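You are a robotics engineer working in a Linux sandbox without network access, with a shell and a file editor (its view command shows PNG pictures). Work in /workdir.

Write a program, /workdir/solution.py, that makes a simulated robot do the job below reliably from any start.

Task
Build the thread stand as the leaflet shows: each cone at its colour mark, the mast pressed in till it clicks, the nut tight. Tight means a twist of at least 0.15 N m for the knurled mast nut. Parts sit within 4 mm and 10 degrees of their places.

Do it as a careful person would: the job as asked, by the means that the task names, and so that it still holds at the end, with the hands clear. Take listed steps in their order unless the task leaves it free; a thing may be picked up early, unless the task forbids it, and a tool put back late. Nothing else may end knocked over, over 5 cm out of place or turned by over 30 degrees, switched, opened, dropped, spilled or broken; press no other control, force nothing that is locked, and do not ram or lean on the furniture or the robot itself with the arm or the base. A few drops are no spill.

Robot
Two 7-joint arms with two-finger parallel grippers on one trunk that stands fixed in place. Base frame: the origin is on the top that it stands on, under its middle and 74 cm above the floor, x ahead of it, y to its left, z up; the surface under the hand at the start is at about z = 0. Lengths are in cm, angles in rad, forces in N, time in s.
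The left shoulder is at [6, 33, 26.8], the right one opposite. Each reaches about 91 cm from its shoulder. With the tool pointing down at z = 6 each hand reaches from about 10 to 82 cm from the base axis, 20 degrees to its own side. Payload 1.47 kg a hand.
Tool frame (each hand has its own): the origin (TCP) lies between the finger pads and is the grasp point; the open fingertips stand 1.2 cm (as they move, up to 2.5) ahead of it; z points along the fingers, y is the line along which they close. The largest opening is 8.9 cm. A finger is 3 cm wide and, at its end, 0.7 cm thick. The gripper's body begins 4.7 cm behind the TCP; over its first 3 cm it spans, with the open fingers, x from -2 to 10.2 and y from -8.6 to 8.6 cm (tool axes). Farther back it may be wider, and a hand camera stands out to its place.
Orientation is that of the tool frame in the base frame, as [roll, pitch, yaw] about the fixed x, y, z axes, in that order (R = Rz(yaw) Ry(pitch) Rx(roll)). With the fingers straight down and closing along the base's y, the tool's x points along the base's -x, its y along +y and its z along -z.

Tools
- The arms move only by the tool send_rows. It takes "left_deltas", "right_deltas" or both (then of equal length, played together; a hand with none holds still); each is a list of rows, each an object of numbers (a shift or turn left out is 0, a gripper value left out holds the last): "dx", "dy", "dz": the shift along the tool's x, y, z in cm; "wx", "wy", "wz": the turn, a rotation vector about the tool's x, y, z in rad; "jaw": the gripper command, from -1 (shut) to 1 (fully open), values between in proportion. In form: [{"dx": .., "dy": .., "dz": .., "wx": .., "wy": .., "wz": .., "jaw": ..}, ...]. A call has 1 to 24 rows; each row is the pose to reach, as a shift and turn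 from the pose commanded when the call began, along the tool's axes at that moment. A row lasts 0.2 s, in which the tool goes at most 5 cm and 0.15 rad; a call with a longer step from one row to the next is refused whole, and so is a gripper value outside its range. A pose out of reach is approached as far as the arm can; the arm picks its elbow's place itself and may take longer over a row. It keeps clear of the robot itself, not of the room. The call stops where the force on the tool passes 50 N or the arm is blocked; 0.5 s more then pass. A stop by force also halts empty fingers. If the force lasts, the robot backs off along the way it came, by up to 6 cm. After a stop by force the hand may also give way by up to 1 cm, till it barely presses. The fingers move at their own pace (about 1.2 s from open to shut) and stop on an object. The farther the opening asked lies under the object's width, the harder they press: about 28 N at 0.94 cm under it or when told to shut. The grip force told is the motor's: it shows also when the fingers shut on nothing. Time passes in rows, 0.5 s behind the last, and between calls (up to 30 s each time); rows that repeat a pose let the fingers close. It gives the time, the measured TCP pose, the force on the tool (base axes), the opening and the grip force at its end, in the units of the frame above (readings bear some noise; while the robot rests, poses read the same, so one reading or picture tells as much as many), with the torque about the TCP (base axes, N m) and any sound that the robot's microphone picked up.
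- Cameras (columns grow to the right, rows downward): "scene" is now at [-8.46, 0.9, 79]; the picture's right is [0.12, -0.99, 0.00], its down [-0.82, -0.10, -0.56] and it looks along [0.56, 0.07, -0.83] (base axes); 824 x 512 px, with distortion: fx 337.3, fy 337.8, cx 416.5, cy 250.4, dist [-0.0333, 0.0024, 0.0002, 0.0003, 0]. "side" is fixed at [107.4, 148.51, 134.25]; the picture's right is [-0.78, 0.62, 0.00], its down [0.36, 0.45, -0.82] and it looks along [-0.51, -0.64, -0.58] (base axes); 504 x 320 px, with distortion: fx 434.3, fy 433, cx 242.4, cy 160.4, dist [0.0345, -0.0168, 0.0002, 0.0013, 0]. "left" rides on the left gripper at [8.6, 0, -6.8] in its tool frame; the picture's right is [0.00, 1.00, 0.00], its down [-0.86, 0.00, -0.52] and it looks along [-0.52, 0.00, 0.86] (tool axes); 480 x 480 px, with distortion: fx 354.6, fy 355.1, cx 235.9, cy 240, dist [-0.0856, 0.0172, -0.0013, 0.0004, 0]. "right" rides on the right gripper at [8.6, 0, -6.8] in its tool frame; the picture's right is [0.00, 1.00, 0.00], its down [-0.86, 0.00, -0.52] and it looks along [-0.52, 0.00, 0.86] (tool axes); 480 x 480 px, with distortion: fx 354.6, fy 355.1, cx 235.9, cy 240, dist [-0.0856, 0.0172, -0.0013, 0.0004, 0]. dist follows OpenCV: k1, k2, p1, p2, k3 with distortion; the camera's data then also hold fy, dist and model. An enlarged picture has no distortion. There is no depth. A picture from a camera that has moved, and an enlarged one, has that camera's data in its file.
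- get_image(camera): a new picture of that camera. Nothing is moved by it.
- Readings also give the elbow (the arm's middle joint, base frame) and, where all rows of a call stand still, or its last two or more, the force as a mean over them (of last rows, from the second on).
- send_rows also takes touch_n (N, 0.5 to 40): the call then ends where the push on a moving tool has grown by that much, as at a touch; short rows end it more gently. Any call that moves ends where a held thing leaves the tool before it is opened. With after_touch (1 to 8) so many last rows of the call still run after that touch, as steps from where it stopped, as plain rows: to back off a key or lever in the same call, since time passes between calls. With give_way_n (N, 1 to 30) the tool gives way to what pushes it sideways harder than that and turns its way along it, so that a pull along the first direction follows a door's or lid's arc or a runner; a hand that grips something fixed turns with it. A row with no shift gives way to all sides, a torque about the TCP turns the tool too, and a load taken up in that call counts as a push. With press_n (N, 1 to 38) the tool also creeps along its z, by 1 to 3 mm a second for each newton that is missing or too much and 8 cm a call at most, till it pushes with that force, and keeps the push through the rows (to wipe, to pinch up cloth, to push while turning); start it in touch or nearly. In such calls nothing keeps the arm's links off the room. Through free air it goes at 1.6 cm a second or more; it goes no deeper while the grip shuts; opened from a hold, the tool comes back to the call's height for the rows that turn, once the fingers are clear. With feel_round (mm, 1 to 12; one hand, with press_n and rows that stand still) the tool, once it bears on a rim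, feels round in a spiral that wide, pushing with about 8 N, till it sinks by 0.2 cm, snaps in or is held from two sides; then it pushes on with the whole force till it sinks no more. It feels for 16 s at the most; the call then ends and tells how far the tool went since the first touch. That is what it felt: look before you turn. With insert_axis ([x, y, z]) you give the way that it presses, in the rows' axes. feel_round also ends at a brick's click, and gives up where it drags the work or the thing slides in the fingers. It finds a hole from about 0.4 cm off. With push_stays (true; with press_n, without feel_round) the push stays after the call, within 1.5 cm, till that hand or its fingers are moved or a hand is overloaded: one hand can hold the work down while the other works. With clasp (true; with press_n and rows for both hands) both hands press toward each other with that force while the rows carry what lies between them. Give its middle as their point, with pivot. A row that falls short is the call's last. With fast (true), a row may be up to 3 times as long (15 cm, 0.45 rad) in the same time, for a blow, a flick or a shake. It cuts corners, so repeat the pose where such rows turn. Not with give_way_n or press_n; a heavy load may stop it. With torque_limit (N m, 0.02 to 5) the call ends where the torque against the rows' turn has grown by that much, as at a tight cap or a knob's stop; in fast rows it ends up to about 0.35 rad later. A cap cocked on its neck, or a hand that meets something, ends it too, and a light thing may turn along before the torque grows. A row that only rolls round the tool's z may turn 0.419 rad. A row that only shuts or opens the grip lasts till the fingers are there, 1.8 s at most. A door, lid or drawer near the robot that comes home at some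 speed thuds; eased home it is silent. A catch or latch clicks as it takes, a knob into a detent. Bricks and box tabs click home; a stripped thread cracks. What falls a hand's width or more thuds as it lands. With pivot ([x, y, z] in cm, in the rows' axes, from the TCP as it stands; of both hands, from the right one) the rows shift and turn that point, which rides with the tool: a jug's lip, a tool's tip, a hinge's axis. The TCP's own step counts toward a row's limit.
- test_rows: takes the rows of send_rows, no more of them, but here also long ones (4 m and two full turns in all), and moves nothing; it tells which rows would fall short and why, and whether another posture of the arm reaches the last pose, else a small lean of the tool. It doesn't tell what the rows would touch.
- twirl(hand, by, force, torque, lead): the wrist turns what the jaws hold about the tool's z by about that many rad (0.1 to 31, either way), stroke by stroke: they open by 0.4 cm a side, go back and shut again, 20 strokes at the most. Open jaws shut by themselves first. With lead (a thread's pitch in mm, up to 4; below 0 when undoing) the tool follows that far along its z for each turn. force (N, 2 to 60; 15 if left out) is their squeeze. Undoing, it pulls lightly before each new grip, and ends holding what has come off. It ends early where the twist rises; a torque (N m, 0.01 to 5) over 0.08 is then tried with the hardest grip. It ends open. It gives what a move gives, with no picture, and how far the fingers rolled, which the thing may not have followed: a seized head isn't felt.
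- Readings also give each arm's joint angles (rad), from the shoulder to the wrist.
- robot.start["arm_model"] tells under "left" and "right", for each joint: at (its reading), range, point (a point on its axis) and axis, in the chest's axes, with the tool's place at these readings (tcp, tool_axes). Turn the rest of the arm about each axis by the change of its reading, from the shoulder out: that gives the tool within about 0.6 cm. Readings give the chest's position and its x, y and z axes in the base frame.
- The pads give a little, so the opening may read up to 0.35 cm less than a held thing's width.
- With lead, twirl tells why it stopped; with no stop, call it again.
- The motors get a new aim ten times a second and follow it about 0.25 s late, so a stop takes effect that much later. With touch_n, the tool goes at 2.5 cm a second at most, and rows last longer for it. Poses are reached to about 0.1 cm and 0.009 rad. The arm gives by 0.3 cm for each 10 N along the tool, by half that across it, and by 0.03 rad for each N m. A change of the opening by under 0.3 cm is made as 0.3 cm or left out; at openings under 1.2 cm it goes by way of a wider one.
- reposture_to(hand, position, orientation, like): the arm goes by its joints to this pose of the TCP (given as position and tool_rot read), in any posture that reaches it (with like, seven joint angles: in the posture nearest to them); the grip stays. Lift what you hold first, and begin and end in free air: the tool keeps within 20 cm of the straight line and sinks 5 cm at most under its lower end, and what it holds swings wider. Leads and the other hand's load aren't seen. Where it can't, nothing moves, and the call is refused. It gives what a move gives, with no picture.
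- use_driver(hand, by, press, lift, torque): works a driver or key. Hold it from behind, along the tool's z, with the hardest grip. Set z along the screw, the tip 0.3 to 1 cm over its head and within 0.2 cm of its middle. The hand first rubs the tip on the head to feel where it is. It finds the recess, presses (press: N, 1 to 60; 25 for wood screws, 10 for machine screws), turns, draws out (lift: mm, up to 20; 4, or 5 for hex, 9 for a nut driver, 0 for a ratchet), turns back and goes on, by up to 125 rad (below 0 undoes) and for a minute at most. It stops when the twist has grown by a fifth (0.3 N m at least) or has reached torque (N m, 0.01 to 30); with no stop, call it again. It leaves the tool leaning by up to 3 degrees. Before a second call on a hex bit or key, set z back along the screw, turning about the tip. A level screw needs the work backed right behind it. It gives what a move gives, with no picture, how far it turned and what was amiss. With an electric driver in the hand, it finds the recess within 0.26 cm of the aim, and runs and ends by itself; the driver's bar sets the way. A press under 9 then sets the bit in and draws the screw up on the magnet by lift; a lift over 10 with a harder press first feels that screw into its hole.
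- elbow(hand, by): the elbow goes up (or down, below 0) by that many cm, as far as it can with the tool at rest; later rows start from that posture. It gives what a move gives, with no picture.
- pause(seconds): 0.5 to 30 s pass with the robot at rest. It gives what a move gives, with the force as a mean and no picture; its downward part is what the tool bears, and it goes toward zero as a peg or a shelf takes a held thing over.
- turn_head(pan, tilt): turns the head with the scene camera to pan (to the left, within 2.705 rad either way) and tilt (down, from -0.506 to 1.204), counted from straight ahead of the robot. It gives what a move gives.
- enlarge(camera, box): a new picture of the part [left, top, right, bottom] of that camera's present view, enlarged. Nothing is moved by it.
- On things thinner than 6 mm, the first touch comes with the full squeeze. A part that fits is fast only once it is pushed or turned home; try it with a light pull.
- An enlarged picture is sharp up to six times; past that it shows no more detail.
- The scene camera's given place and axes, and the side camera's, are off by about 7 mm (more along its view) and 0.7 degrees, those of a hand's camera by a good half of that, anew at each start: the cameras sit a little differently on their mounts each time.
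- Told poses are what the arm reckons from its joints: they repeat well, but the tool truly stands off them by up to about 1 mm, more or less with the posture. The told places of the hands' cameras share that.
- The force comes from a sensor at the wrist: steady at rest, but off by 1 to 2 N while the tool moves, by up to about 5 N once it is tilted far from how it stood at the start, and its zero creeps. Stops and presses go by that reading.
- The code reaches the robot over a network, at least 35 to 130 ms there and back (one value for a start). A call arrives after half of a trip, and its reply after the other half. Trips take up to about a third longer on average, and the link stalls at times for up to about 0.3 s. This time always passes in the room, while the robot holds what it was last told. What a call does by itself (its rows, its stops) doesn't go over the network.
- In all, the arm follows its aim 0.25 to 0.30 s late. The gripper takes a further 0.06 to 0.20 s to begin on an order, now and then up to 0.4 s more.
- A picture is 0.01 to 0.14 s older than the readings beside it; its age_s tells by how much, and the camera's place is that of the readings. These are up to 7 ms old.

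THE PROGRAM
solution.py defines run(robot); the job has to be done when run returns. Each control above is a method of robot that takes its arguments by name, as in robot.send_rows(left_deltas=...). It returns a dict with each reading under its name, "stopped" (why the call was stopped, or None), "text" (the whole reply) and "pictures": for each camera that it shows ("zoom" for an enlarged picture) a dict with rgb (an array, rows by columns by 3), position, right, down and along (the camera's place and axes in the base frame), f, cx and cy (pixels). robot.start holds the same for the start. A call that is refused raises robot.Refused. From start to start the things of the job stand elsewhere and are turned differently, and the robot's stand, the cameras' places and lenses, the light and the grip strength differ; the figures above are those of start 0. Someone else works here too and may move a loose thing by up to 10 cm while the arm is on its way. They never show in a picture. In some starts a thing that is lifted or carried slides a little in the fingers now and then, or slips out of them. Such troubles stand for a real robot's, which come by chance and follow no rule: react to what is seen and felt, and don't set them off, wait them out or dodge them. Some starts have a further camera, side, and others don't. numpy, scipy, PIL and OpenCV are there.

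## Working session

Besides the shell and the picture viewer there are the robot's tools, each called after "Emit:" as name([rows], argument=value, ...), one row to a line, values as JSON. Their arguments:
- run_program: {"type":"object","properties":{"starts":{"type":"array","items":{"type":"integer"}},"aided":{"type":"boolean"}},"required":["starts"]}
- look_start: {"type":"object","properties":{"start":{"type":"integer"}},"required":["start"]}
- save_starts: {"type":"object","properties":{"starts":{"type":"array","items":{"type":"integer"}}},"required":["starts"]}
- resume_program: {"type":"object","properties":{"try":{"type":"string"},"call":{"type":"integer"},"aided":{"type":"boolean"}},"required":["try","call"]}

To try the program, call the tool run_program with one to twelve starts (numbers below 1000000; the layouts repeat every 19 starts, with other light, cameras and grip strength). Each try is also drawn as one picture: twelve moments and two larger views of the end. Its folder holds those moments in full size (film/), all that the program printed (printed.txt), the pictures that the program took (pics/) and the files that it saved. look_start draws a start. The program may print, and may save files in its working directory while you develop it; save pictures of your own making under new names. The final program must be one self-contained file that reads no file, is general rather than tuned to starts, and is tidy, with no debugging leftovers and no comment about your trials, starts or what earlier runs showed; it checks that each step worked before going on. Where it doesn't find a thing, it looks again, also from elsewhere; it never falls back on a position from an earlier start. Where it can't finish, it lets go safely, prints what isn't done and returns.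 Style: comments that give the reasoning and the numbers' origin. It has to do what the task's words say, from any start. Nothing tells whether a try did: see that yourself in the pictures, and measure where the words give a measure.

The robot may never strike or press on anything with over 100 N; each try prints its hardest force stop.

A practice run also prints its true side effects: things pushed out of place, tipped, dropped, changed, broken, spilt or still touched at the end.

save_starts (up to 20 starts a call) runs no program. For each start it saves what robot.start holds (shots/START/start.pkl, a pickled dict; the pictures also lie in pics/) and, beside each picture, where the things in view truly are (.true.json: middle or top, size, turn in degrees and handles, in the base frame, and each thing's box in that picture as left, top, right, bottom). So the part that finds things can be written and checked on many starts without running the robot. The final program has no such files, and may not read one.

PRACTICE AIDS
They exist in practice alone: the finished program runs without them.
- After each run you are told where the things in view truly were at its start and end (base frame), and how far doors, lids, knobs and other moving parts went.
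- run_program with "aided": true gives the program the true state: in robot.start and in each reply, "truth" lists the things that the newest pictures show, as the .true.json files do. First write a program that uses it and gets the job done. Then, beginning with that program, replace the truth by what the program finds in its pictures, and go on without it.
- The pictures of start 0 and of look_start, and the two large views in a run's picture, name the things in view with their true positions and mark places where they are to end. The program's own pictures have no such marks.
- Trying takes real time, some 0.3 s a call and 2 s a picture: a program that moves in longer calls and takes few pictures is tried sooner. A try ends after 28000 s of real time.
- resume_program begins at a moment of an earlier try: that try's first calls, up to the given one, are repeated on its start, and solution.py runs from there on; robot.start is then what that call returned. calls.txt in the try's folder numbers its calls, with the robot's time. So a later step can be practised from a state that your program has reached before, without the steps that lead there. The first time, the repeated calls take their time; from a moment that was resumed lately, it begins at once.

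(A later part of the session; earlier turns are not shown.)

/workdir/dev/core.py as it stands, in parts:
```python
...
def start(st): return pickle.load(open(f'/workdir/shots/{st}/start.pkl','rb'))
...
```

```bash
cd /workdir && cat src/a_geometry.py src/b_shapes.py
```

```text
import itertools
from collections import namedtuple

import cv2
import numpy as np
from scipy.ndimage import gaussian_filter1d, maximum_filter
from scipy.spatial.transform import Rotation

UP = np.array([0.0, 0.0, 1.0])
TAU = 2 * np.pi


# ---------------------------------------------------------------------------
# Geometry. Lengths are in cm, angles in rad, poses are 4 x 4 matrices.
# ---------------------------------------------------------------------------

def spin(axis, angle):
    """Rotation matrices about axis 0, 1 or 2, for one angle or an array."""
    angle = np.asarray(angle, float)
    i, j = (axis + 1) % 3, (axis + 2) % 3
    out = np.zeros(angle.shape + (3, 3))
    out[..., axis, axis] = 1
    out[..., i, i] = out[..., j, j] = np.cos(angle)
    out[..., j, i] = np.sin(angle)
    out[..., i, j] = -np.sin(angle)
    return out


def pose(place=(0, 0, 0), turn=None):
    out = np.eye(4)
    out[:3, 3] = place
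    if turn is not None:
        out[:3, :3] = turn
    return out


def inverse(T):
    return pose(-T[:3, :3].T @ T[:3, 3], T[:3, :3].T)


def apply(T, points):
    return np.asarray(points, float) @ T[:3, :3].T + T[:3, 3]


def undo(T, points):
    return (np.asarray(points, float) - T[:3, 3]) @ T[:3, :3]


def shifted(T, by):
    return pose(T[:3, 3] + by, T[:3, :3])


def twist(six):
    """The pose given by a shift and a rotation vector."""
    return pose(six[:3], cv2.Rodrigues(np.array(six[3:6], float))[0])


def untwist(T):
    return np.r_[T[:3, 3], Rotation.from_matrix(T[:3, :3]).as_rotvec()]


def unit(v):
    return v / (np.linalg.norm(v, axis=-1, keepdims=True) + 1e-12)


def angle_between(a, b):
    return float(np.arccos(np.clip(unit(a) @ unit(b), -1, 1)))


def least_turn(a, b):
    """The smallest rotation that takes direction a to direction b."""
    axis = np.cross(a, b)
    if np.linalg.norm(axis) < 1e-6:
        axis = np.cross(a, [0.6, 0.8, 0.1])
    return twist(np.r_[0, 0, 0, unit(axis) * angle_between(a, b)])[:3, :3]


def between(A, B, share):
    return A @ twist(share * untwist(inverse(A) @ B))


# ---------------------------------------------------------------------------
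# The things of the job, as tubes and boxes. One description serves to find a
# thing in a picture, to tell what hides it, and to keep the hands off it.
# ---------------------------------------------------------------------------

Tube = namedtuple("Tube", "z0 z1 r0 r1 bore colour")     # round the thing's z
Box = namedtuple("Box", "size centre colour")
EDGE_STEP = 0.22       # spacing of the points that stand for an edge


def circle(radius, centre):
    a = np.linspace(0, TAU, int(np.clip(TAU * radius / EDGE_STEP, 16, 48)), endpoint=False)
    return np.c_[centre + radius * np.c_[np.cos(a), np.sin(a), 0 * a], -np.sin(a), np.cos(a), 0 * a]


def line(p, q):
    """Points along an edge, each with the edge's direction. The ends are left
    out, where a picture blurs one edge into the next."""
    p, q = np.array(p, float), np.array(q, float)
    count = int(np.clip(np.linalg.norm(q - p) / EDGE_STEP, 2, 28))
    share = (np.arange(count)[:, None] + 1) / (count + 1)
    return np.c_[p + share * (q - p), np.tile(unit(q - p), (count, 1))]


def rectangle(size, centre):
    c = [np.add(centre, [sx * size[0] / 2, sy * size[1] / 2, 0]) for sx, sy in ((1, 1), (-1, 1), (-1, -1), (1, -1))]
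    return np.vstack([line(c[i - 1], c[i]) for i in range(4)])


class Shape:
    def __init__(self, tubes=(), boxes=(), marks=(), patches=()):
        """marks are further edges, patches are further (point, colour) spots
        that face along z."""
        self.tubes, self.boxes = tubes, boxes
        edges, skin, hull = list(marks), [(*p, 0, 0, 1, c) for p, c in patches], []
        for t in tubes:
            for z, r, side in ((t.z0, t.r0, -1), (t.z1, t.r1, 1)):
                edges += [circle(v, (0, 0, z)) for v in (r, t.bore) if v]
                hull.append(circle(r, (0, 0, z))[:, :3])
                skin += [(*p[:3], 0, 0, side, t.colour) for p in circle((r + t.bore) / 2, (0, 0, z))[::2]]
            for share in np.linspace(0.2, 0.8, max(1, int(t.z1 - t.z0))):
                ring = circle(t.r0 + share * (t.r1 - t.r0), (0, 0, t.z0 + share * (t.z1 - t.z0)))[::2]
                skin += [(*p[:3], p[4], -p[3], 0, t.colour) for p in ring]
        for b in boxes:
            signs = np.array(list(itertools.product((-1, 1), repeat=3)))
            corners = b.centre + signs * np.divide(b.size, 2)
            hull.append(corners)
            edges += [line(corners[i], corners[j]) for i, j in itertools.combinations(range(8), 2)
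                      if (signs[i] != signs[j]).sum() == 1]
            long = int(np.argmax(b.size))
            for axis, side in itertools.product(range(3), (-1, 1)):
                normal = side * np.eye(3)[axis]
                for share in np.linspace(-0.4, 0.4, 1 if axis == long else int(b.size[long] / 1.5) + 1):
                    spot = b.centre + (normal / 2 + (axis != long) * share * np.eye(3)[long]) * b.size
                    skin.append((*spot, *normal, b.colour))
        self.hull = np.vstack(hull)
        self.middle = (self.hull.min(0) + self.hull.max(0)) / 2
        self.radius = np.linalg.norm(self.hull - self.middle, axis=1).max()
        self.fixed_edges = np.vstack(edges)
        self.skin = np.array([s[:6] for s in skin], float)
        self.skin_colours = np.array([s[6] for s in skin])

    def distance(self, points):
        """Signed distance of points, given in the shape's frame."""
        x, y, z = points[..., 0], points[..., 1], points[..., 2]
        best = np.full(z.shape, np.inf)
        r = np.hypot(x, y) if self.tubes else None
        for t in self.tubes:
            side = r - np.interp(z, (t.z0, t.z1), (t.r0, t.r1))
            if t.bore:
                side = np.maximum(side, t.bore - r)
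            end = np.maximum(t.z0 - z, z - t.z1)
            best = np.minimum(best, np.where((side > 0) & (end > 0), np.hypot(side, end), np.maximum(side, end)))
        for b in self.boxes:
            dx, dy, dz = (abs(v - c) - s / 2 for v, c, s in zip((x, y, z), b.centre, b.size))
            outside = np.sqrt(np.maximum(dx, 0) ** 2 + np.maximum(dy, 0) ** 2 + np.maximum(dz, 0) ** 2)
            best = np.minimum(best, outside + np.minimum(np.maximum(np.maximum(dx, dy), dz), 0))
        return best

    def hides(self, points, eye, margin):
        """Which points lie behind the shape, swollen by margin, for this eye."""
        rays = unit(eye - points)
        nearest = ((self.middle - points) * rays).sum(1)
        miss = np.linalg.norm(points + nearest[:, None] * rays - self.middle, axis=1)
        half = np.sqrt(np.maximum((self.radius + abs(margin)) ** 2 - miss ** 2, 0))
        at, end = np.maximum(nearest - half, 0.03), nearest + half
        hidden, going = np.zeros(len(points), bool), np.flatnonzero((half > 0) & (end > 0))
        while len(going):
            gap = self.distance(points[going] + at[going, None] * rays[going]) - margin
            hidden[going] = gap < 0
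            at[going] += np.maximum(gap, 0.1)
            going = going[(gap >= 0) & (at[going] < end[going])]
        return hidden

    def edges(self, eye):
        """The edges and outlines that an eye sees, in the shape's frame."""
        edges = [self.fixed_edges]
        for t in self.tubes:
            # A tube's outline runs where the line of sight grazes its flank.
            graze = (t.r0 + (t.r1 - t.r0) / (t.z1 - t.z0) * (eye[2] - t.z0)) / (np.hypot(*eye[:2]) + 1e-9)
            if abs(graze) < 0.95 and t.z1 - t.z0 > 0.5:
                for a in np.arctan2(eye[1], eye[0]) + np.arccos(graze) * np.array([1, -1]):
                    out = np.array([np.cos(a), np.sin(a), 0])
                    edges.append(line(t.r0 * out + t.z0 * UP, t.r1 * out + t.z1 * UP))
        edges = np.vstack(edges)
        edges = edges[self.distance(edges[:, :3]) > -0.01]
        return edges[~self.hides(edges[:, :3], eye, -0.012)]

    def spots(self, eye):
        """Points of the surface that face the eye, and their colours."""
        seen = (unit(eye - self.skin[:, :3]) * self.skin[:, 3:]).sum(1) > 0.3
        seen[seen] = ~self.hides(self.skin[seen, :3] + 0.02 * self.skin[seen, 3:], eye, 0.0)
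        return self.skin[seen, :3], self.skin_colours[seen]


# All sizes were measured in enlarged pictures taken from several sides. Each
# part's frame has its origin in the middle of the face that goes down in the
# finished stand, and its x along the stand.
BASE_TOP, SOCKET_TOP, BOARD_TOP, REST_TOP = 2.0, 3.5, 1.2, 2.4
ROW_Y = 0.5                    # the holes and the socket lie off the base's middle
STATIONS = (-11.0, -4.7, 4.7, 11.0)
MARK_Y = -3.4
CONE_COLOURS = ("red", "yellow", "teal", "pink")


def cone_shape(colour):
    return Shape([Tube(0, 0.3, 2.15, 2.15, 1.3, "white"), Tube(0.72, 7.5, 2.15, 1.56, 0, colour),
                  Tube(7.5, 8.2, 0.89, 0.89, 0.6, "white")])


SHAPES = {
    "base": Shape(
        boxes=[Box((29, 9, BASE_TOP), (0, 0, BASE_TOP / 2), "slate"), Box((3.24, 2.44, 1.5), (0, ROW_Y, 2.75), "")],
        marks=[circle(0.86, (x, ROW_Y, BASE_TOP)) for x in STATIONS]
        + [rectangle((3.2, 1.4), (x, MARK_Y, BASE_TOP)) for x in STATIONS]
        + [rectangle((2.14, 1.34), (0, ROW_Y, SOCKET_TOP))]),
    "pin": Shape([Tube(0.06, 8.94, 0.5, 0.5, 0, "")], marks=[circle(0.38, (0, 0, 0)), circle(0.38, (0, 0, 9))]),
    "saucer": Shape([Tube(0, 1.2, 2.6, 2.6, 2.37, "white"), Tube(0, 0.25, 2.37, 2.37, 0.55, "white")]),
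    "holder": Shape([Tube(0, 3.4, 1.2, 0.85, 0.55, "black")]),
    **{colour: cone_shape(colour) for colour in CONE_COLOURS},
    "mast": Shape([Tube(17.5, 18.85, 0.3, 0.3, 0, "")],
                  [Box((1.8, 1.0, 16.5), (0, 0, 8.25), "grey"), Box((1.2, 0.8, 1.0), (0, 0, 17.0), "grey")]),
    "guide": Shape(
        boxes=[Box((10.8, 1.8, 0.6), (s * 6.8, 0, 0.3), "slate") for s in (-1, 1)]
        + [Box((2.8, 2.2, 1.0), (0, 0, 0.5), "")],
        marks=[circle(0.62, (x, 0, 0.72)) for x in STATIONS] + [rectangle((1.28, 0.88), (0, 0, 1.0))]),
    "nut": Shape([Tube(0, 0.7, 0.8, 0.8, 0.31, "brass"), Tube(0.7, 1.92, 1.3, 1.3, 0.31, "brass")]),
    "cup": Shape([Tube(0, 1.6, 1.1, 1.1, 0.58, "brown")]),
    "rest": Shape(boxes=[Box((10, 1, 1.2), (0, 0, 0.6), "brown")]),
    # An A3 sheet on a card. Its frame has x across the sheet and z up along it.
    "leaflet": Shape(boxes=[Box((42, 0.4, 29.7), (0, 0, 14.85), "")]),
}


class Thing:
    def __init__(self, kind, place, shape=None):
        self.kind, self.pose, self.shape = kind, place, shape or SHAPES[kind]

    @property
    def middle(self):
        return apply(self.pose, self.shape.middle)

    @property
    def axis(self):
        return self.pose[:3, 2]

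    def at(self, place):
        return Thing(self.kind, place, self.shape)

    def distance(self, points):
        return self.shape.distance(undo(self.pose, points))
```

```bash
cd /workdir && cat src/c_vision.py src/d_arm.py dev/core.py dev/lib0.py
```

```text
# ---------------------------------------------------------------------------
# Pictures: projecting the shapes, scoring a guess, and fitting it to edges.
# ---------------------------------------------------------------------------

def sample(image, pixels):
    """Bilinear values of an image at an array of (column, row) places."""
    flat = pixels.reshape(-1, 2).astype(np.float32)
    padded = np.resize(flat, (-(-len(flat) // 1024), 1024, 2))
    values = cv2.remap(image, padded, None, cv2.INTER_LINEAR, borderMode=cv2.BORDER_REPLICATE)
    return values.reshape((-1,) + image.shape[2:])[:len(flat)].reshape(pixels.shape[:-1] + image.shape[2:])


class View:
    """One picture with its camera. mount is that camera's error of place and
    turn; the array is shared, so a better calibration mends earlier views."""

    def __init__(self, picture, mount, blockers=(), balls=None):
        self.rgb = np.asarray(picture["rgb"], np.float32)
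        u, _, vt = np.linalg.svd(np.array([picture["right"], picture["down"], picture["along"]], float).T)
        self.told = pose(picture["position"], u @ vt)
        self.focal = np.array([picture["f"], picture.get("fy", picture["f"])], float)
        # cx and cy count from a pixel's corner, OpenCV from its middle.
        self.centre = np.array([picture["cx"], picture["cy"]], float) - 0.5
        self.dist = np.array(picture.get("dist", np.zeros(5)), float)
        self.mount, self.blockers, self.balls = mount, list(blockers), balls
        self.fields = {}

    @property
    def eye(self):
        return self.told @ twist(self.mount)

    def project(self, points, eye=None):
        p = undo(self.eye if eye is None else eye, points)
        xy = p[..., :2] / np.maximum(p[..., 2:], 1e-3)
        if self.dist.any():
            k1, k2, p1, p2, k3 = self.dist
            x, y = xy[..., 0], xy[..., 1]
            r = np.minimum(x * x + y * y, 2.5)
            gain = 1 + r * (k1 + r * (k2 + r * k3))
            xy = np.stack([x * gain + 2 * p1 * x * y + p2 * (r + 2 * x * x),
                           y * gain + 2 * p2 * x * y + p1 * (r + 2 * y * y)], -1)
        return xy * self.focal + self.centre

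    def ground(self, pixels, height):
        """Where the rays through these pixels meet the level at that height."""
        K = np.array([[self.focal[0], 0, self.centre[0]], [0, self.focal[1], self.centre[1]], [0, 0, 1]])
        xy = cv2.undistortPoints(np.array(pixels, float).reshape(-1, 1, 2), K, self.dist).reshape(-1, 2)
        eye = self.eye
        rays = np.c_[xy, np.ones(len(xy))] @ eye[:3, :3].T
        return eye[:3, 3] + rays * ((height - eye[2, 3]) / np.minimum(rays[:, 2], -1e-3))[:, None]

    def scale(self, point):
        """Pixels for each cm at this point."""
        return self.focal[0] / max(undo(self.eye, point)[2], 1.0)

    def inside(self, pixels, border=4):
        return (pixels >= border).all(-1) & (pixels < np.array(self.rgb.shape[1::-1]) - border).all(-1)

    def shows(self, points, others=()):
        """Which points lie in the picture, clear of the robot and of others."""
        eye = self.eye[:3, 3]
        seen = self.inside(self.project(points))
        for thing in (*self.blockers, *others):
            seen[seen] = ~thing.shape.hides(undo(thing.pose, points[seen]), undo(thing.pose, eye), 0.06)
        if self.balls is not None and seen.any():
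            rays, to_balls = unit(points[seen] - eye), self.balls[:, :3] - eye
            along = rays @ to_balls.T
            crossed = (to_balls ** 2).sum(1) - along ** 2 < self.balls[:, 3] ** 2
            nearer = along < np.linalg.norm(points[seen] - eye, axis=1)[:, None]
            seen[seen] = ~(crossed & nearer & (along > 0)).any(1)
        return seen

    def edges(self, thing, others=()):
        """The thing's edge points that this picture can show, in its frame."""
        edges = thing.shape.edges(undo(thing.pose, self.eye[:3, 3]))
        return edges[self.shows(apply(thing.pose, edges[:, :3]), others)]

    def outline(self, place, edges):
        """Pixels of edge points, and the unit normals of the edges there."""
        at = self.project(apply(place, edges[:, :3]))
        way = unit(self.project(apply(place, edges[:, :3] + 0.01 * edges[:, 3:])) - at)
        return at, np.c_[-way[:, 1], way[:, 0]]

    def field(self, spread):
        """The direction of the edges at each pixel, as a doubled angle so that
        light on dark and dark on light count alike. Its length nears 1 where
        the brightness steps by well over 5 %, whatever the light."""
        spread = 0.7 * 1.4 ** round(np.log(max(spread, 0.7) / 0.7) / np.log(1.4))
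        if spread not in self.fields:
            level = cv2.GaussianBlur(np.log(self.rgb + 20), (0, 0), 0.8)
            gx, gy = (cv2.Sobel(level, -1, dx, 1 - dx, scale=0.125) for dx in (1, 0))
            parts = np.stack([(gx * gx - gy * gy).mean(2), (2 * gx * gy).mean(2), (gx * gx + gy * gy).mean(2)], -1)
            parts = cv2.GaussianBlur(parts, (0, 0), spread)
            self.fields[spread] = parts[..., :2] / (parts[..., 2:] + 0.012 ** 2 / max(spread, 1.0))
        return self.fields[spread]

    def agreement(self, at, normals, spread):
        """For each edge point, from -1 to 1: does an edge run that way there?"""
        doubled = np.stack([normals[..., 0] ** 2 - normals[..., 1] ** 2, 2 * normals[..., 0] * normals[..., 1]], -1)
        return (sample(self.field(spread), at) * doubled).sum(-1) * self.inside(at, 1)

    def nearest_edges(self, at, normals, reach):
        """Search across each edge point for the strongest step within reach
        pixels. Gives the places found and a weight for each, 0 for none."""
        steps = np.arange(-reach - 3, reach + 3.01, 0.5)
        across = at[:, None] + steps[:, None] * normals[:, None]
        way = np.c_[normals[:, 1], -normals[:, 0]][:, None]
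        profile = sum(sample(self.rgb, across + k * way) for k in (-2.0, -0.7, 0.7, 2.0)) / 4
        slope = np.linalg.norm(gaussian_filter1d(profile, 1.4, axis=1, order=1), axis=2)
        contrast = slope / (profile.mean(2) + 20)
        peak = (slope[:, 1:-1] > slope[:, :-2]) & (slope[:, 1:-1] >= slope[:, 2:]) & (abs(steps[1:-1]) <= reach)
        merit = peak * np.sqrt(contrast[:, 1:-1]) * np.exp(-(steps[1:-1] / reach) ** 2)
        rows, i = np.arange(len(at)), merit.argmax(1) + 1
        before, top, after = slope[rows, i - 1], slope[rows, i], slope[rows, i + 1]
        offset = steps[i] + np.clip(0.25 * (before - after) / (before - 2 * top + after - 1e-9), -0.25, 0.25)
        weight = np.clip((contrast[rows, i] - 0.008) / 0.03, 0, 1) * (merit.max(1) > 0)
        return at + offset[:, None] * normals, weight


def support(thing, views, others=()):
    """How well the pictures' edges bear a guess out, from 0 for none to 1, and
    the share of its edges that the best picture shows."""
    values, share = [], 0.0
    for view in views:
        every = thing.shape.edges(undo(thing.pose, view.eye[:3, 3]))
        edges = every[view.shows(apply(thing.pose, every[:, :3]), others)]
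        share = max(share, len(edges) / max(len(every), 1))
        if len(edges):
            values.append(view.agreement(*view.outline(thing.pose, edges), 0.03 * view.scale(thing.middle)))
    return (float(np.concatenate(values).mean()) if values else 0.0), share


def slide(thing, view, reach, others=(), axes=np.eye(3)[:2]):
    """The thing shifted, by up to reach along two axes, to where its edges fit
    the picture best. This takes a guess near enough for fit_edges."""
    scale = view.scale(thing.middle)
    while True:
        edges = view.edges(thing, others)
        if len(edges) < 8:
            return thing
        step = max(reach / 14, 0.03, 0.7 / scale)
        ticks = np.arange(-reach, reach + step / 2, step)
        shifts = np.stack(np.meshgrid(ticks, ticks), -1).reshape(-1, 2) @ axes
        edges = edges[::len(edges) // 250 + 1]
        normals = view.outline(thing.pose, edges)[1]
        at = view.project(apply(thing.pose, edges[:, :3]) + shifts[:, None])
        score = view.agreement(at, normals, 0.6 * step * scale).mean(1)
        thing = thing.at(shifted(thing.pose, shifts[score.argmax()]))
        if step <= max(0.05, 1 / scale):
            return thing
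        reach = 2.5 * step


def fit_edges(sightings, place, sigma, reaches):
    """Least squares over parameters x, each with its prior spread in sigma.
    sightings are (view, thing, others); place(x, k) gives the k-th sighting's
    eye and the thing's pose. Each round pairs the edge points anew with what
    the picture has within that round's reach (cm)."""
    sigma = np.asarray(sigma, float)
    free = np.flatnonzero(sigma > 0)
    x = np.zeros(len(sigma))
    for reach in reaches:
        pairs = []
        for k, (view, thing, others) in enumerate(sightings):
            eye, where = place(x, k)
            # A changed eye is put on the thing, so that the view can stay as it is.
            seen = thing.at(view.eye @ inverse(eye) @ where)
            edges = view.edges(seen, others)
            if len(edges):
                at, normals = view.outline(seen.pose, edges)
                found, weight = view.nearest_edges(at, normals, max(2.0, reach * view.scale(seen.middle)))
                pairs.append((k, view, edges[:, :3], found, normals, weight))
        if not pairs:
            break

        def misses(x):
            out = []
            for k, view, points, found, normals, _ in pairs:
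                eye, where = place(x, k)
                out.append(((view.project(apply(where, points), eye) - found) * normals).sum(1))
            return np.concatenate(out)

        miss, weight = misses(x), np.concatenate([p[-1] for p in pairs])
        if (weight > 0).sum() < 6:
            break
        J = np.stack([(misses(x + 1e-4 * np.eye(len(x))[i]) - miss) / 1e-4 for i in free], 1)
        prior, step = 1 / sigma[free] ** 2, np.zeros(len(free))
        for _ in range(8):
            left = miss + J @ step
            spread = max(0.4, 1.5 * np.median(abs(left[weight > 0])))
            # Neighbouring points err together, so about eight count as one.
            w = weight / (spread ** 2 + left ** 2) / 8
            step = np.linalg.solve(J.T @ (w[:, None] * J) + np.diag(prior), -J.T @ (w * miss) - prior * x[free])
        x[free] += step
    return x


def refine(thing, views, sigma, others=(), reaches=(0.15, 0.1, 0.06, 0.05), axes=None):
    """The thing fitted to the pictures. sigma tells how far it may shift along,
    and turn about, the axes (the base frame's, if none are given)."""
    frame = pose(thing.middle, axes)
    own = inverse(frame) @ thing.pose
    eyes = [view.eye for view in views]
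    x = fit_edges([(view, thing, others) for view in views],
                  lambda x, k: (eyes[k], frame @ twist(x) @ own), sigma, reaches)
    return thing.at(frame @ twist(x) @ own)


# ---------------------------------------------------------------------------
# The arm and the gripper as the planner sees them.
# ---------------------------------------------------------------------------

# The links of robot.start["arm_model"] with all joints at zero, where the axes
# are z, y, z, y, z, y, z: shoulder to elbow, elbow to wrist, wrist to TCP.
UPPER_ARM = np.array([5.25, 0.0, 29.3])
FOREARM = np.array([-7.75, 0.0, 34.25])
HAND = np.array([-7.6, 0.0, 24.68])
STRETCHED = np.arctan2(UPPER_ARM[0], UPPER_ARM[2]) - np.arctan2(FOREARM[0], FOREARM[2])
FULL_OPENING = 8.88
DOWN = np.diag([-1.0, 1.0, -1.0])

# Balls (x, y, z, radius) that cover the right arm's links in the scene camera's
# pictures, by the number of joints that turn them, from the shoulder, elbow or
# wrist. The left arm is its mirror image.
LINK_BALLS = {
    2: [(0, 0, 0, 5.5), (0, 7.5, 0, 5), (0, 8, 6, 4.5), (0, 7.5, 12, 5), (0, 0, 12, 5), (0, 0, 18, 4.5)],
    3: [(1, 0, 23, 5), (5.25, 0, 29.3, 5.5)],
    4: [(0, -7, 0, 5), (-7.75, -6, 1, 5), (-7.75, 0, 3, 5), (-7.75, 0, 9, 4.7), (-7.75, 0, 15, 4.7)],
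    5: [(0, 0, -14, 4.5), (0, -3, -10, 4), (0, -6.5, -6, 3.7), (0, -6.5, 0, 4)],
    6: [(0, 0, 0, 4.5), (-4, 0, 0, 4.5), (-7.6, 0, -0.5, 4.2), (-7.6, 0, 3.5, 4.2),
        (-4, 0, 3, 4), (-7.6, 0, 7.5, 4.2)],
}


def finger_reach(opening):
    """How far the fingertips stand ahead of the TCP. Each finger swings on a
    5.5 cm link, which gives the stated 1.2 cm when open and 2.5 cm at most."""
    sideways = 3.55 - (FULL_OPENING - opening) / 2
    return np.sqrt(5.5 ** 2 - sideways ** 2) - 3.0


def gripper_balls(opening):
    """Balls (x, y, z, radius) in the tool frame that fill the gripper, as
    measured in pictures of one hand from the other."""
    half, tip = opening / 2, finger_reach(opening)
    side = [(x, half + 0.35, tip - back, 0.36)
            for x in np.linspace(-1.25, 1.25, 6) for back in np.linspace(0.35, 3.85, 8)]
    side += [(x, half + 0.9, tip - back, 0.5)
             for x in (-0.35, 0.35) for back in np.linspace(1.3, 3.7, 4)]
    side += [(x, half + 1.1, tip - 4.6, 0.8) for x in (-0.8, 0, 0.8)]
    for share in np.linspace(0.2, 1, 5):
        side.append((0, half + 1.2 + 2.4 * share, tip - 4.4 - 3.2 * share, 0.95))
        side += [(x, (half + 1.1) * (1 - share) + 2 * share, (tip - 4.6) * (1 - share) - 7.5 * share, 0.8)
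                 for x in (-0.8, 0.8)]
    side += [(x, y, -5.6, 1.0) for x in (-1.3, 0, 1.3) for y in (0.5, 1.7, 2.9, 4.1)]
    side += [(0, y, z, r) for z, r in ((-7.5, 2.7), (-10, 3.2), (-12.5, 3.6)) for y in (0.9, 5.3 - r)]
    middle = [(0, 0, -16, 4.9), (9.3, 0, -8.2, 2.1), (7.2, 0, -9.7, 1.0), (5.3, 0, -11, 1.0)]
    side = np.array(side)
    return np.vstack([side, side * [1, -1, 1, 1], middle])


class ArmModel:
    """Kinematics of one arm. Joint angles are as the robot reads them."""

    def __init__(self, start, name):
        model = start["arm_model"][name]
        self.shoulder = np.add(model["point"][0], start["chest position"])
        self.limits = np.array(model["range"])
        # The left arm counts its joints about z the other way round.
        self.signs = np.where(np.arange(7) % 2, 1.0, np.sign(model["axis"][0][2]))

    def links(self, joints):
        """For rows of joint angles: the tool poses and the links' balls."""
        q = np.atleast_2d(joints) * self.signs
        turn, origin, balls = np.eye(3), np.tile(self.shoulder, (len(q), 1)), []
        for i in range(7):
            if i == 3:
                origin = origin + turn @ UPPER_ARM
            elif i == 4:
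                origin = origin + turn @ FOREARM
            elif i == 6:
                origin = origin + turn @ HAND
            turn = turn @ spin(1 if i % 2 else 2, q[:, i])
            for x, y, z, radius in LINK_BALLS.get(i + 1, ()):
                balls.append(np.c_[origin + turn @ np.array([x, y * self.signs[0], z]), np.full(len(q), radius)])
        tools = np.tile(np.eye(4), (len(q), 1, 1))
        tools[:, :3, :3], tools[:, :3, 3] = turn @ spin(2, np.pi), origin
        return tools, np.stack(balls, 1)

    def postures(self, tool):
        """All postures that reach a tool pose, one family for each angle of the
        last joint. That angle fixes the wrist, its distance from the shoulder
        fixes the elbow's bend, and the elbow has to swing round to where the
        fifth axis is square to the sixth."""
        q7 = np.linspace(*self.limits[6], 141)
        R6 = tool[:3, :3] @ spin(2, np.pi - q7)
        wrist = tool[:3, 3] - R6 @ HAND - self.shoulder
        a, b = np.linalg.norm(UPPER_ARM), np.linalg.norm(FOREARM)
        bend = ((wrist ** 2).sum(1) - a * a - b * b) / (2 * a * b)
        q4 = STRETCHED + np.arccos(np.clip(bend, -1, 1))
        span = UPPER_ARM + spin(1, q4) @ FOREARM
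        slope = np.arctan2(span[:, 0], span[:, 2])
        along, sixth = unit(wrist), R6[:, :, 1]
        shared = (along * sixth).sum(1)
        across = sixth - shared[:, None] * along
        swing = -shared / np.tan(q4 - slope) / (np.linalg.norm(across, axis=1) + 1e-9)
        ok = np.tile((abs(bend) < 1) & (abs(swing) < 1), 2)
        swing = np.clip(swing, -1, 1)[:, None]
        across = unit(across)
        aside = np.sqrt(1 - swing ** 2) * np.cross(along, across)
        out = np.vstack([swing * across + aside, swing * across - aside])[ok]
        along, slope, q4, q7, R6 = (np.concatenate([v, v])[ok] for v in (along, slope, q4, q7, R6))
        R3 = np.stack([out, np.cross(along, out), along], -1) @ spin(1, -slope)
        rest = (R3 @ spin(1, q4)).transpose(0, 2, 1) @ R6
        q5, q6 = np.arctan2(-rest[:, 0, 1], rest[:, 1, 1]), np.arctan2(-rest[:, 2, 0], rest[:, 2, 2])
        q6 = np.where(q6 < -np.pi / 2 - 0.5, q6 + TAU, q6)
        found = [np.c_[np.arctan2(s * R3[:, 1, 2], s * R3[:, 0, 2]), s * np.arccos(np.clip(R3[:, 2, 2], -1, 1)),
                       np.arctan2(s * R3[:, 2, 1], -s * R3[:, 2, 0]), q4, q5, q6, q7] for s in (1, -1)]
        q = np.vstack(found) * self.signs
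        return q[((q > self.limits[:, 0]) & (q < self.limits[:, 1])).all(1)]
import glob,pickle,time,json,sys,os
for _f in sorted(glob.glob('/workdir/src/*.py')): exec(compile(open(_f).read(),_f,'exec'))
np.set_printoptions(precision=2,suppress=True,linewidth=170)
def overlay(view,things,k=1.0,label='',dots=True):
    im=cv2.resize(view.rgb[...,::-1].astype(np.uint8),None,fx=k,fy=k,interpolation=cv2.INTER_CUBIC if k>1 else cv2.INTER_AREA)
    for t in things:
        e=view.edges(t,[o for o in things if o is not t and np.linalg.norm(o.middle-t.middle)<15])
        for p in (view.project(apply(t.pose,e[:,:3]))+.5)*k-.5: cv2.circle(im,tuple((p*16).round().astype(int)),10,(255,255,0),-1,cv2.LINE_AA,4)
    cv2.putText(im,str(label),(3,16),0,0.55,(0,0,255),2); return im
def sheet(ims,cols,name='/workdir/tmp/m.jpg'):
    h=max(i.shape[0] for i in ims); w=max(i.shape[1] for i in ims); rows=-(-len(ims)//cols); out=np.zeros((rows*h,cols*w,3),np.uint8)
    for n,i in enumerate(ims): out[n//cols*h:n//cols*h+i.shape[0],n%cols*w:n%cols*w+i.shape[1]]=i
    cv2.imwrite(name,out,[1,90])
def start(st): return pickle.load(open(f'/workdir/shots/{st}/start.pkl','rb'))
def truth(st): return json.load(open(f'/workdir/shots/{st%19}/pics/000_scene.true.json'))['things']
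import numpy as np, cv2, pickle
from scipy.spatial.transform import Rotation as Rot

def rpy2R(r): return Rot.from_euler('xyz', r).as_matrix()
def R2rpy(R): return Rot.from_matrix(R).as_euler('xyz')
def Rz(a): return Rot.from_rotvec([0,0,a]).as_matrix()
def Ry(a): return Rot.from_rotvec([0,a,0]).as_matrix()
def Rx(a): return Rot.from_rotvec([a,0,0]).as_matrix()
DOWN=np.diag([-1.,1,-1])

class Bot:
    def __init__(s, robot):
        s.r=robot; s.last=robot.start
    def pose(s,h):
        return np.array(s.last[h+'_position'],float), rpy2R(s.last[h+'_tool_rot'])
    def call(s,name,**k):
        out=getattr(s.r,name)(**k)
        if 'left_position' in out: s.last=out
        return out
    def move(s,h,p=None,R=None,jaw=None,step=4.0,rstep=0.14,hold=1,**k):
        p0,R0=s.pose(h)
        p=p0 if p is None else np.array(p,float); R=R0 if R is None else R
        while True:
            p0,R0=s.pose(h)
            d=R0.T@(p-p0); w=Rot.from_matrix(R0.T@R).as_rotvec()
            n=max(1,int(np.ceil(max(np.linalg.norm(d)/step,np.linalg.norm(w)/rstep))))
            m=min(n,24-hold)
            rows=[]
            for i in list(range(1,m+1))+[m]*hold:
                t=i/n
                row=dict(zip(('dx','dy','dz','wx','wy','wz'),[float(v) for v in np.r_[d*t,w*t]]))
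                if jaw is not None: row['jaw']=jaw
                rows.append(row)
            out=s.call('send_rows',**{h+'_deltas':rows},**k)
            if m==n or out['stopped']: return out

CAM_P=np.array([8.6,0,-6.8]); CAM_A=np.array([-0.5164,0,0.8563])
def view_pose(target,dist,yaw,lean):
    """camera looks at target from dist; lean = angle of the view from straight down, toward heading yaw"""
    R=Rz(yaw)@Ry(np.arcsin(0.5164)-lean)@DOWN
    return np.array(target)-dist*(R@CAM_A)-R@CAM_P, R
def goto(b,h,p,R):
    try:
        o=b.call('reposture_to',hand=h,position=[float(v) for v in p],orientation=[float(v) for v in R2rpy(R)])
    except b.r.Refused as e:
        print('refused',e); return None
    print(h,np.round(p,1),o[h+'_position'],o[h+'_joint angles'],o['stopped'],o['time_s'])
    return o
def zoom(b,h,half):
    return b.call('enlarge',camera=h,box=[236-half,240-half,236+half,240+half])
```

View /workdir/start0/pics/000_scene.png

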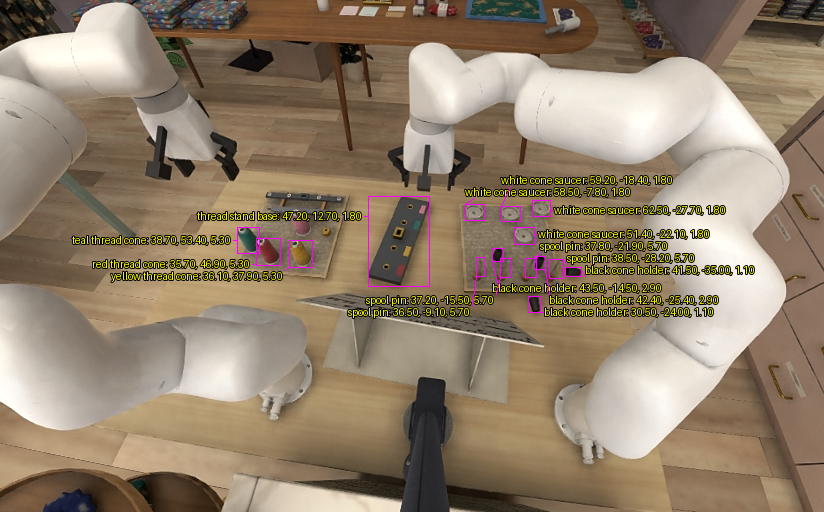

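```bash
cd /workdir && ls runs runs/004* | head -40; ls runs/004*/pics | head -50 | tr '\n' ' '; cat solution.py; python3 - <<'E'
import pickle
s=pickle.load(open('shots/0/start.pkl','rb'))
print([k for k in s])
print(s['arm_model']['right']['range'], s['arm_model']['left']['range'])
print({k:v for k,v in s['pictures']['scene'].items() if k!='rgb'})
E
```

```text
runs:
002_start0
003_start0
004_start0
005_start0

runs/004_start0:
calls.txt
film
film.png
pics
printed.txt
solution.py
000_left.json 000_left.png 000_right.json 000_right.png 000_scene.json 000_scene.png 000_side.json 000_side.png 003_right.json 003_right.png 004_zoom.json 004_zoom.png 005_zoom.json 005_zoom.png 008_right.json 008_right.png 009_zoom.json 009_zoom.png 010_zoom.json 010_zoom.png 012_right.json 012_right.png 013_zoom.json 013_zoom.png 014_zoom.json 014_zoom.png 016_right.json 016_right.png 017_zoom.json 017_zoom.png 018_zoom.json 018_zoom.png 021_right.json 021_right.png 022_zoom.json 022_zoom.png 023_zoom.json 023_zoom.png 025_right.json 025_right.png 026_zoom.json 026_zoom.png 027_zoom.json 027_zoom.png 030_right.json 030_right.png 031_zoom.json 031_zoom.png 032_zoom.json 032_zoom.png import numpy as np, cv2, pickle
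from scipy.spatial.transform import Rotation as Rot

def rpy2R(r): return Rot.from_euler('xyz', r).as_matrix()
def R2rpy(R): return Rot.from_matrix(R).as_euler('xyz')
def Rz(a): return Rot.from_rotvec([0,0,a]).as_matrix()
def Ry(a): return Rot.from_rotvec([0,a,0]).as_matrix()
def Rx(a): return Rot.from_rotvec([a,0,0]).as_matrix()
DOWN=np.diag([-1.,1,-1])

class Bot:
    def __init__(s, robot):
        s.r=robot; s.last=robot.start
    def pose(s,h):
        return np.array(s.last[h+'_position'],float), rpy2R(s.last[h+'_tool_rot'])
    def call(s,name,**k):
        out=getattr(s.r,name)(**k)
        if 'left_position' in out: s.last=out
        return out
    def move(s,h,p=None,R=None,jaw=None,step=4.0,rstep=0.14,hold=1,**k):
        p0,R0=s.pose(h)
        p=p0 if p is None else np.array(p,float); R=R0 if R is None else R
        while True:
            p0,R0=s.pose(h)
            d=R0.T@(p-p0); w=Rot.from_matrix(R0.T@R).as_rotvec()
            n=max(1,int(np.ceil(max(np.linalg.norm(d)/step,np.linalg.norm(w)/rstep))))
            m=min(n,24-hold)
            rows=[]
            for i in list(range(1,m+1))+[m]*hold:
                t=i/n
                row=dict(zip(('dx','dy','dz','wx','wy','wz'),[float(v) for v in np.r_[d*t,w*t]]))
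                if jaw is not None: row['jaw']=jaw
                rows.append(row)
            out=s.call('send_rows',**{h+'_deltas':rows},**k)
            if m==n or out['stopped']: return out

CAM_P=np.array([8.6,0,-6.8]); CAM_A=np.array([-0.5164,0,0.8563])
def view_pose(target,dist,yaw,lean):
    """camera looks at target from dist; lean = angle of the view from straight down, toward heading yaw"""
    R=Rz(yaw)@Ry(np.arcsin(0.5164)-lean)@DOWN
    return np.array(target)-dist*(R@CAM_A)-R@CAM_P, R
def goto(b,h,p,R):
    try:
        o=b.call('reposture_to',hand=h,position=[float(v) for v in p],orientation=[float(v) for v in R2rpy(R)])
    except b.r.Refused as e:
        print('refused',e); return None
    print(h,np.round(p,1),o[h+'_position'],o[h+'_joint angles'],o['stopped'],o['time_s'])
    return o
def zoom(b,h,half):
    return b.call('enlarge',camera=h,box=[236-half,240-half,236+half,240+half])

def run(robot):
    b=Bot(robot)
    def jaw(h,w):
        o=b.call('send_rows',**{h+'_deltas':[{'jaw':w}]*2}); o=b.call('pause',seconds=1.0); print('jaw',w,o[h+'_gripper_width'],o[h+'_grip_force'],o[h+'_position'],o[h+'_tool_rot'],o[h+'_joint angles'],o['left_joint angles'])
    def cam(t,d):
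        p,R=view_pose(t,d,-np.pi/2,np.pi/2); goto(b,'left',p,R); b.call('pause',seconds=0.6)
    goto(b,'right',[48,-5,22],Rz(np.pi)@DOWN)
    cam([48,-5,36],48)
    for w in (1,-0.5):
        jaw('right',w); b.call('get_image',camera='left'); b.call('enlarge',camera='left',box=[126,220,346,440])
    b.call('get_image',camera='scene');b.call('get_image',camera='side')
    goto(b,'right',[48,-5,22],Rz(-np.pi/2)@DOWN)
    for w in (1,0.2,-0.5,-0.75,-1):
        jaw('right',w); b.call('enlarge',camera='left',box=[126,220,346,440])
        if w in (1,-0.5): b.call('get_image',camera='left'); b.call('get_image',camera='right')
    jaw('right',-0.5)
    cam([48,-5,22],35)
    b.call('enlarge',camera='left',box=[176,160,296,280])
    goto(b,'right',[48,-5,22],Rz(np.pi)@DOWN); jaw('right',-0.5)
    b.call('enlarge',camera='left',box=[176,160,296,280])
    b.call('get_image',camera='scene')
['stopped', 'text', 'time_s', 'left_position', 'left_tool_rot', 'left_wrist_force', 'left_torque', 'left_gripper_width', 'left_grip_force', 'left_joint angles', 'left_elbow', 'right_position', 'right_tool_rot', 'right_wrist_force', 'right_torque', 'right_gripper_width', 'right_grip_force', 'right_joint angles', 'right_elbow', 'chest position', 'chest axes', 'head pan, tilt', 'pictures', 'arm_model']
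[[-3.05433, 3.05433], [-2.02458, 2.05949], [-3.05433, 3.05433], [-0.05236, 3.15905], [-3.05433, 3.05433], [-1.65806, 3.10669], [-3.05433, 3.05433]] [[-3.05433, 3.05433], [-2.02458, 2.05949], [-3.05433, 3.05433], [-0.05236, 3.15905], [-3.05433, 3.05433], [-1.65806, 3.10669], [-3.05433, 3.05433]]
{'position': array([-8.46,  0.9 , 79.  ]), 'right': array([ 0.1189, -0.9929,  0.    ]), 'down': array([-0.8203, -0.0982, -0.5634]), 'along': array([ 0.5594,  0.067 , -0.8262]), 'f': 337.3, 'cx': 416.5, 'cy': 250.4, 'fy': 337.8, 'dist': array([-0.0333,  0.0024,  0.0002,  0.0003,  0.    ]), 'model': 'radial', 'age_s': 0.044}
```

```bash
cd /workdir && ls runs/004*/pics/*.png | xargs -n1 basename | tr '\n' ' '; cat dev/mont.py; python3 dev/mont.py 4 4 400 3 8 12 16 21 25 30 34 38 43 47 52 2>&1 | tail -1
```

```text
000_left.png 000_right.png 000_scene.png 000_side.png 003_right.png 004_zoom.png 005_zoom.png 008_right.png 009_zoom.png 010_zoom.png 012_right.png 013_zoom.png 014_zoom.png 016_right.png 017_zoom.png 018_zoom.png 021_right.png 022_zoom.png 023_zoom.png 025_right.png 026_zoom.png 027_zoom.png 030_right.png 031_zoom.png 032_zoom.png 034_right.png 035_zoom.png 037_right.png 038_zoom.png 041_right.png 042_zoom.png 044_right.png 045_zoom.png 048_right.png 049_zoom.png 053_left.png 055_left.png 057_left.png 060_left.png 062_left.png 063_zoom.png 064_zoom.png 065_zoom.png 066_zoom.png 069_left.png 070_zoom.png 071_zoom.png 072_zoom.png 073_zoom.png 075_left.png 076_zoom.png 077_zoom.png 078_zoom.png 079_zoom.png 082_left.png 083_zoom.png 084_zoom.png 085_zoom.png 086_zoom.png 088_left.png 089_zoom.png 092_left.png 093_zoom.png 095_left.png 096_zoom.png 098_left.png 099_zoom.png import sys,glob,cv2,numpy as np,os
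# usage: mont.py run cols size n1 n2 ...
run=sys.argv[1]; cols=int(sys.argv[2]); size=int(sys.argv[3])
d=glob.glob(f'/workdir/runs/{int(run):03d}_*')[0]
ims=[]
for n in sys.argv[4:]:
    f=[x for x in glob.glob(f'{d}/pics/{int(n):03d}_*.png')][0]
    im=cv2.imread(f); s=size/max(im.shape[:2]); im=cv2.resize(im,None,fx=s,fy=s,interpolation=cv2.INTER_AREA if s<1 else cv2.INTER_CUBIC)
    c=np.zeros((size,size,3),np.uint8); c[:im.shape[0],:im.shape[1]]=im[:size,:size]
    cv2.putText(c,n,(3,16),0,0.55,(0,0,255),2); ims.append(c)
while len(ims)%cols: ims.append(np.zeros_like(ims[0]))
cv2.imwrite('/workdir/tmp/m.jpg',np.vstack([np.hstack(ims[i:i+cols]) for i in range(0,len(ims),cols)]),[1,92])
IndexError: list index out of range
```

```bash
cd /workdir && python3 dev/mont.py 4 4 400 3 12 21 25 30 41 48 53 55 62 69 75
```

```text
(no output)
```

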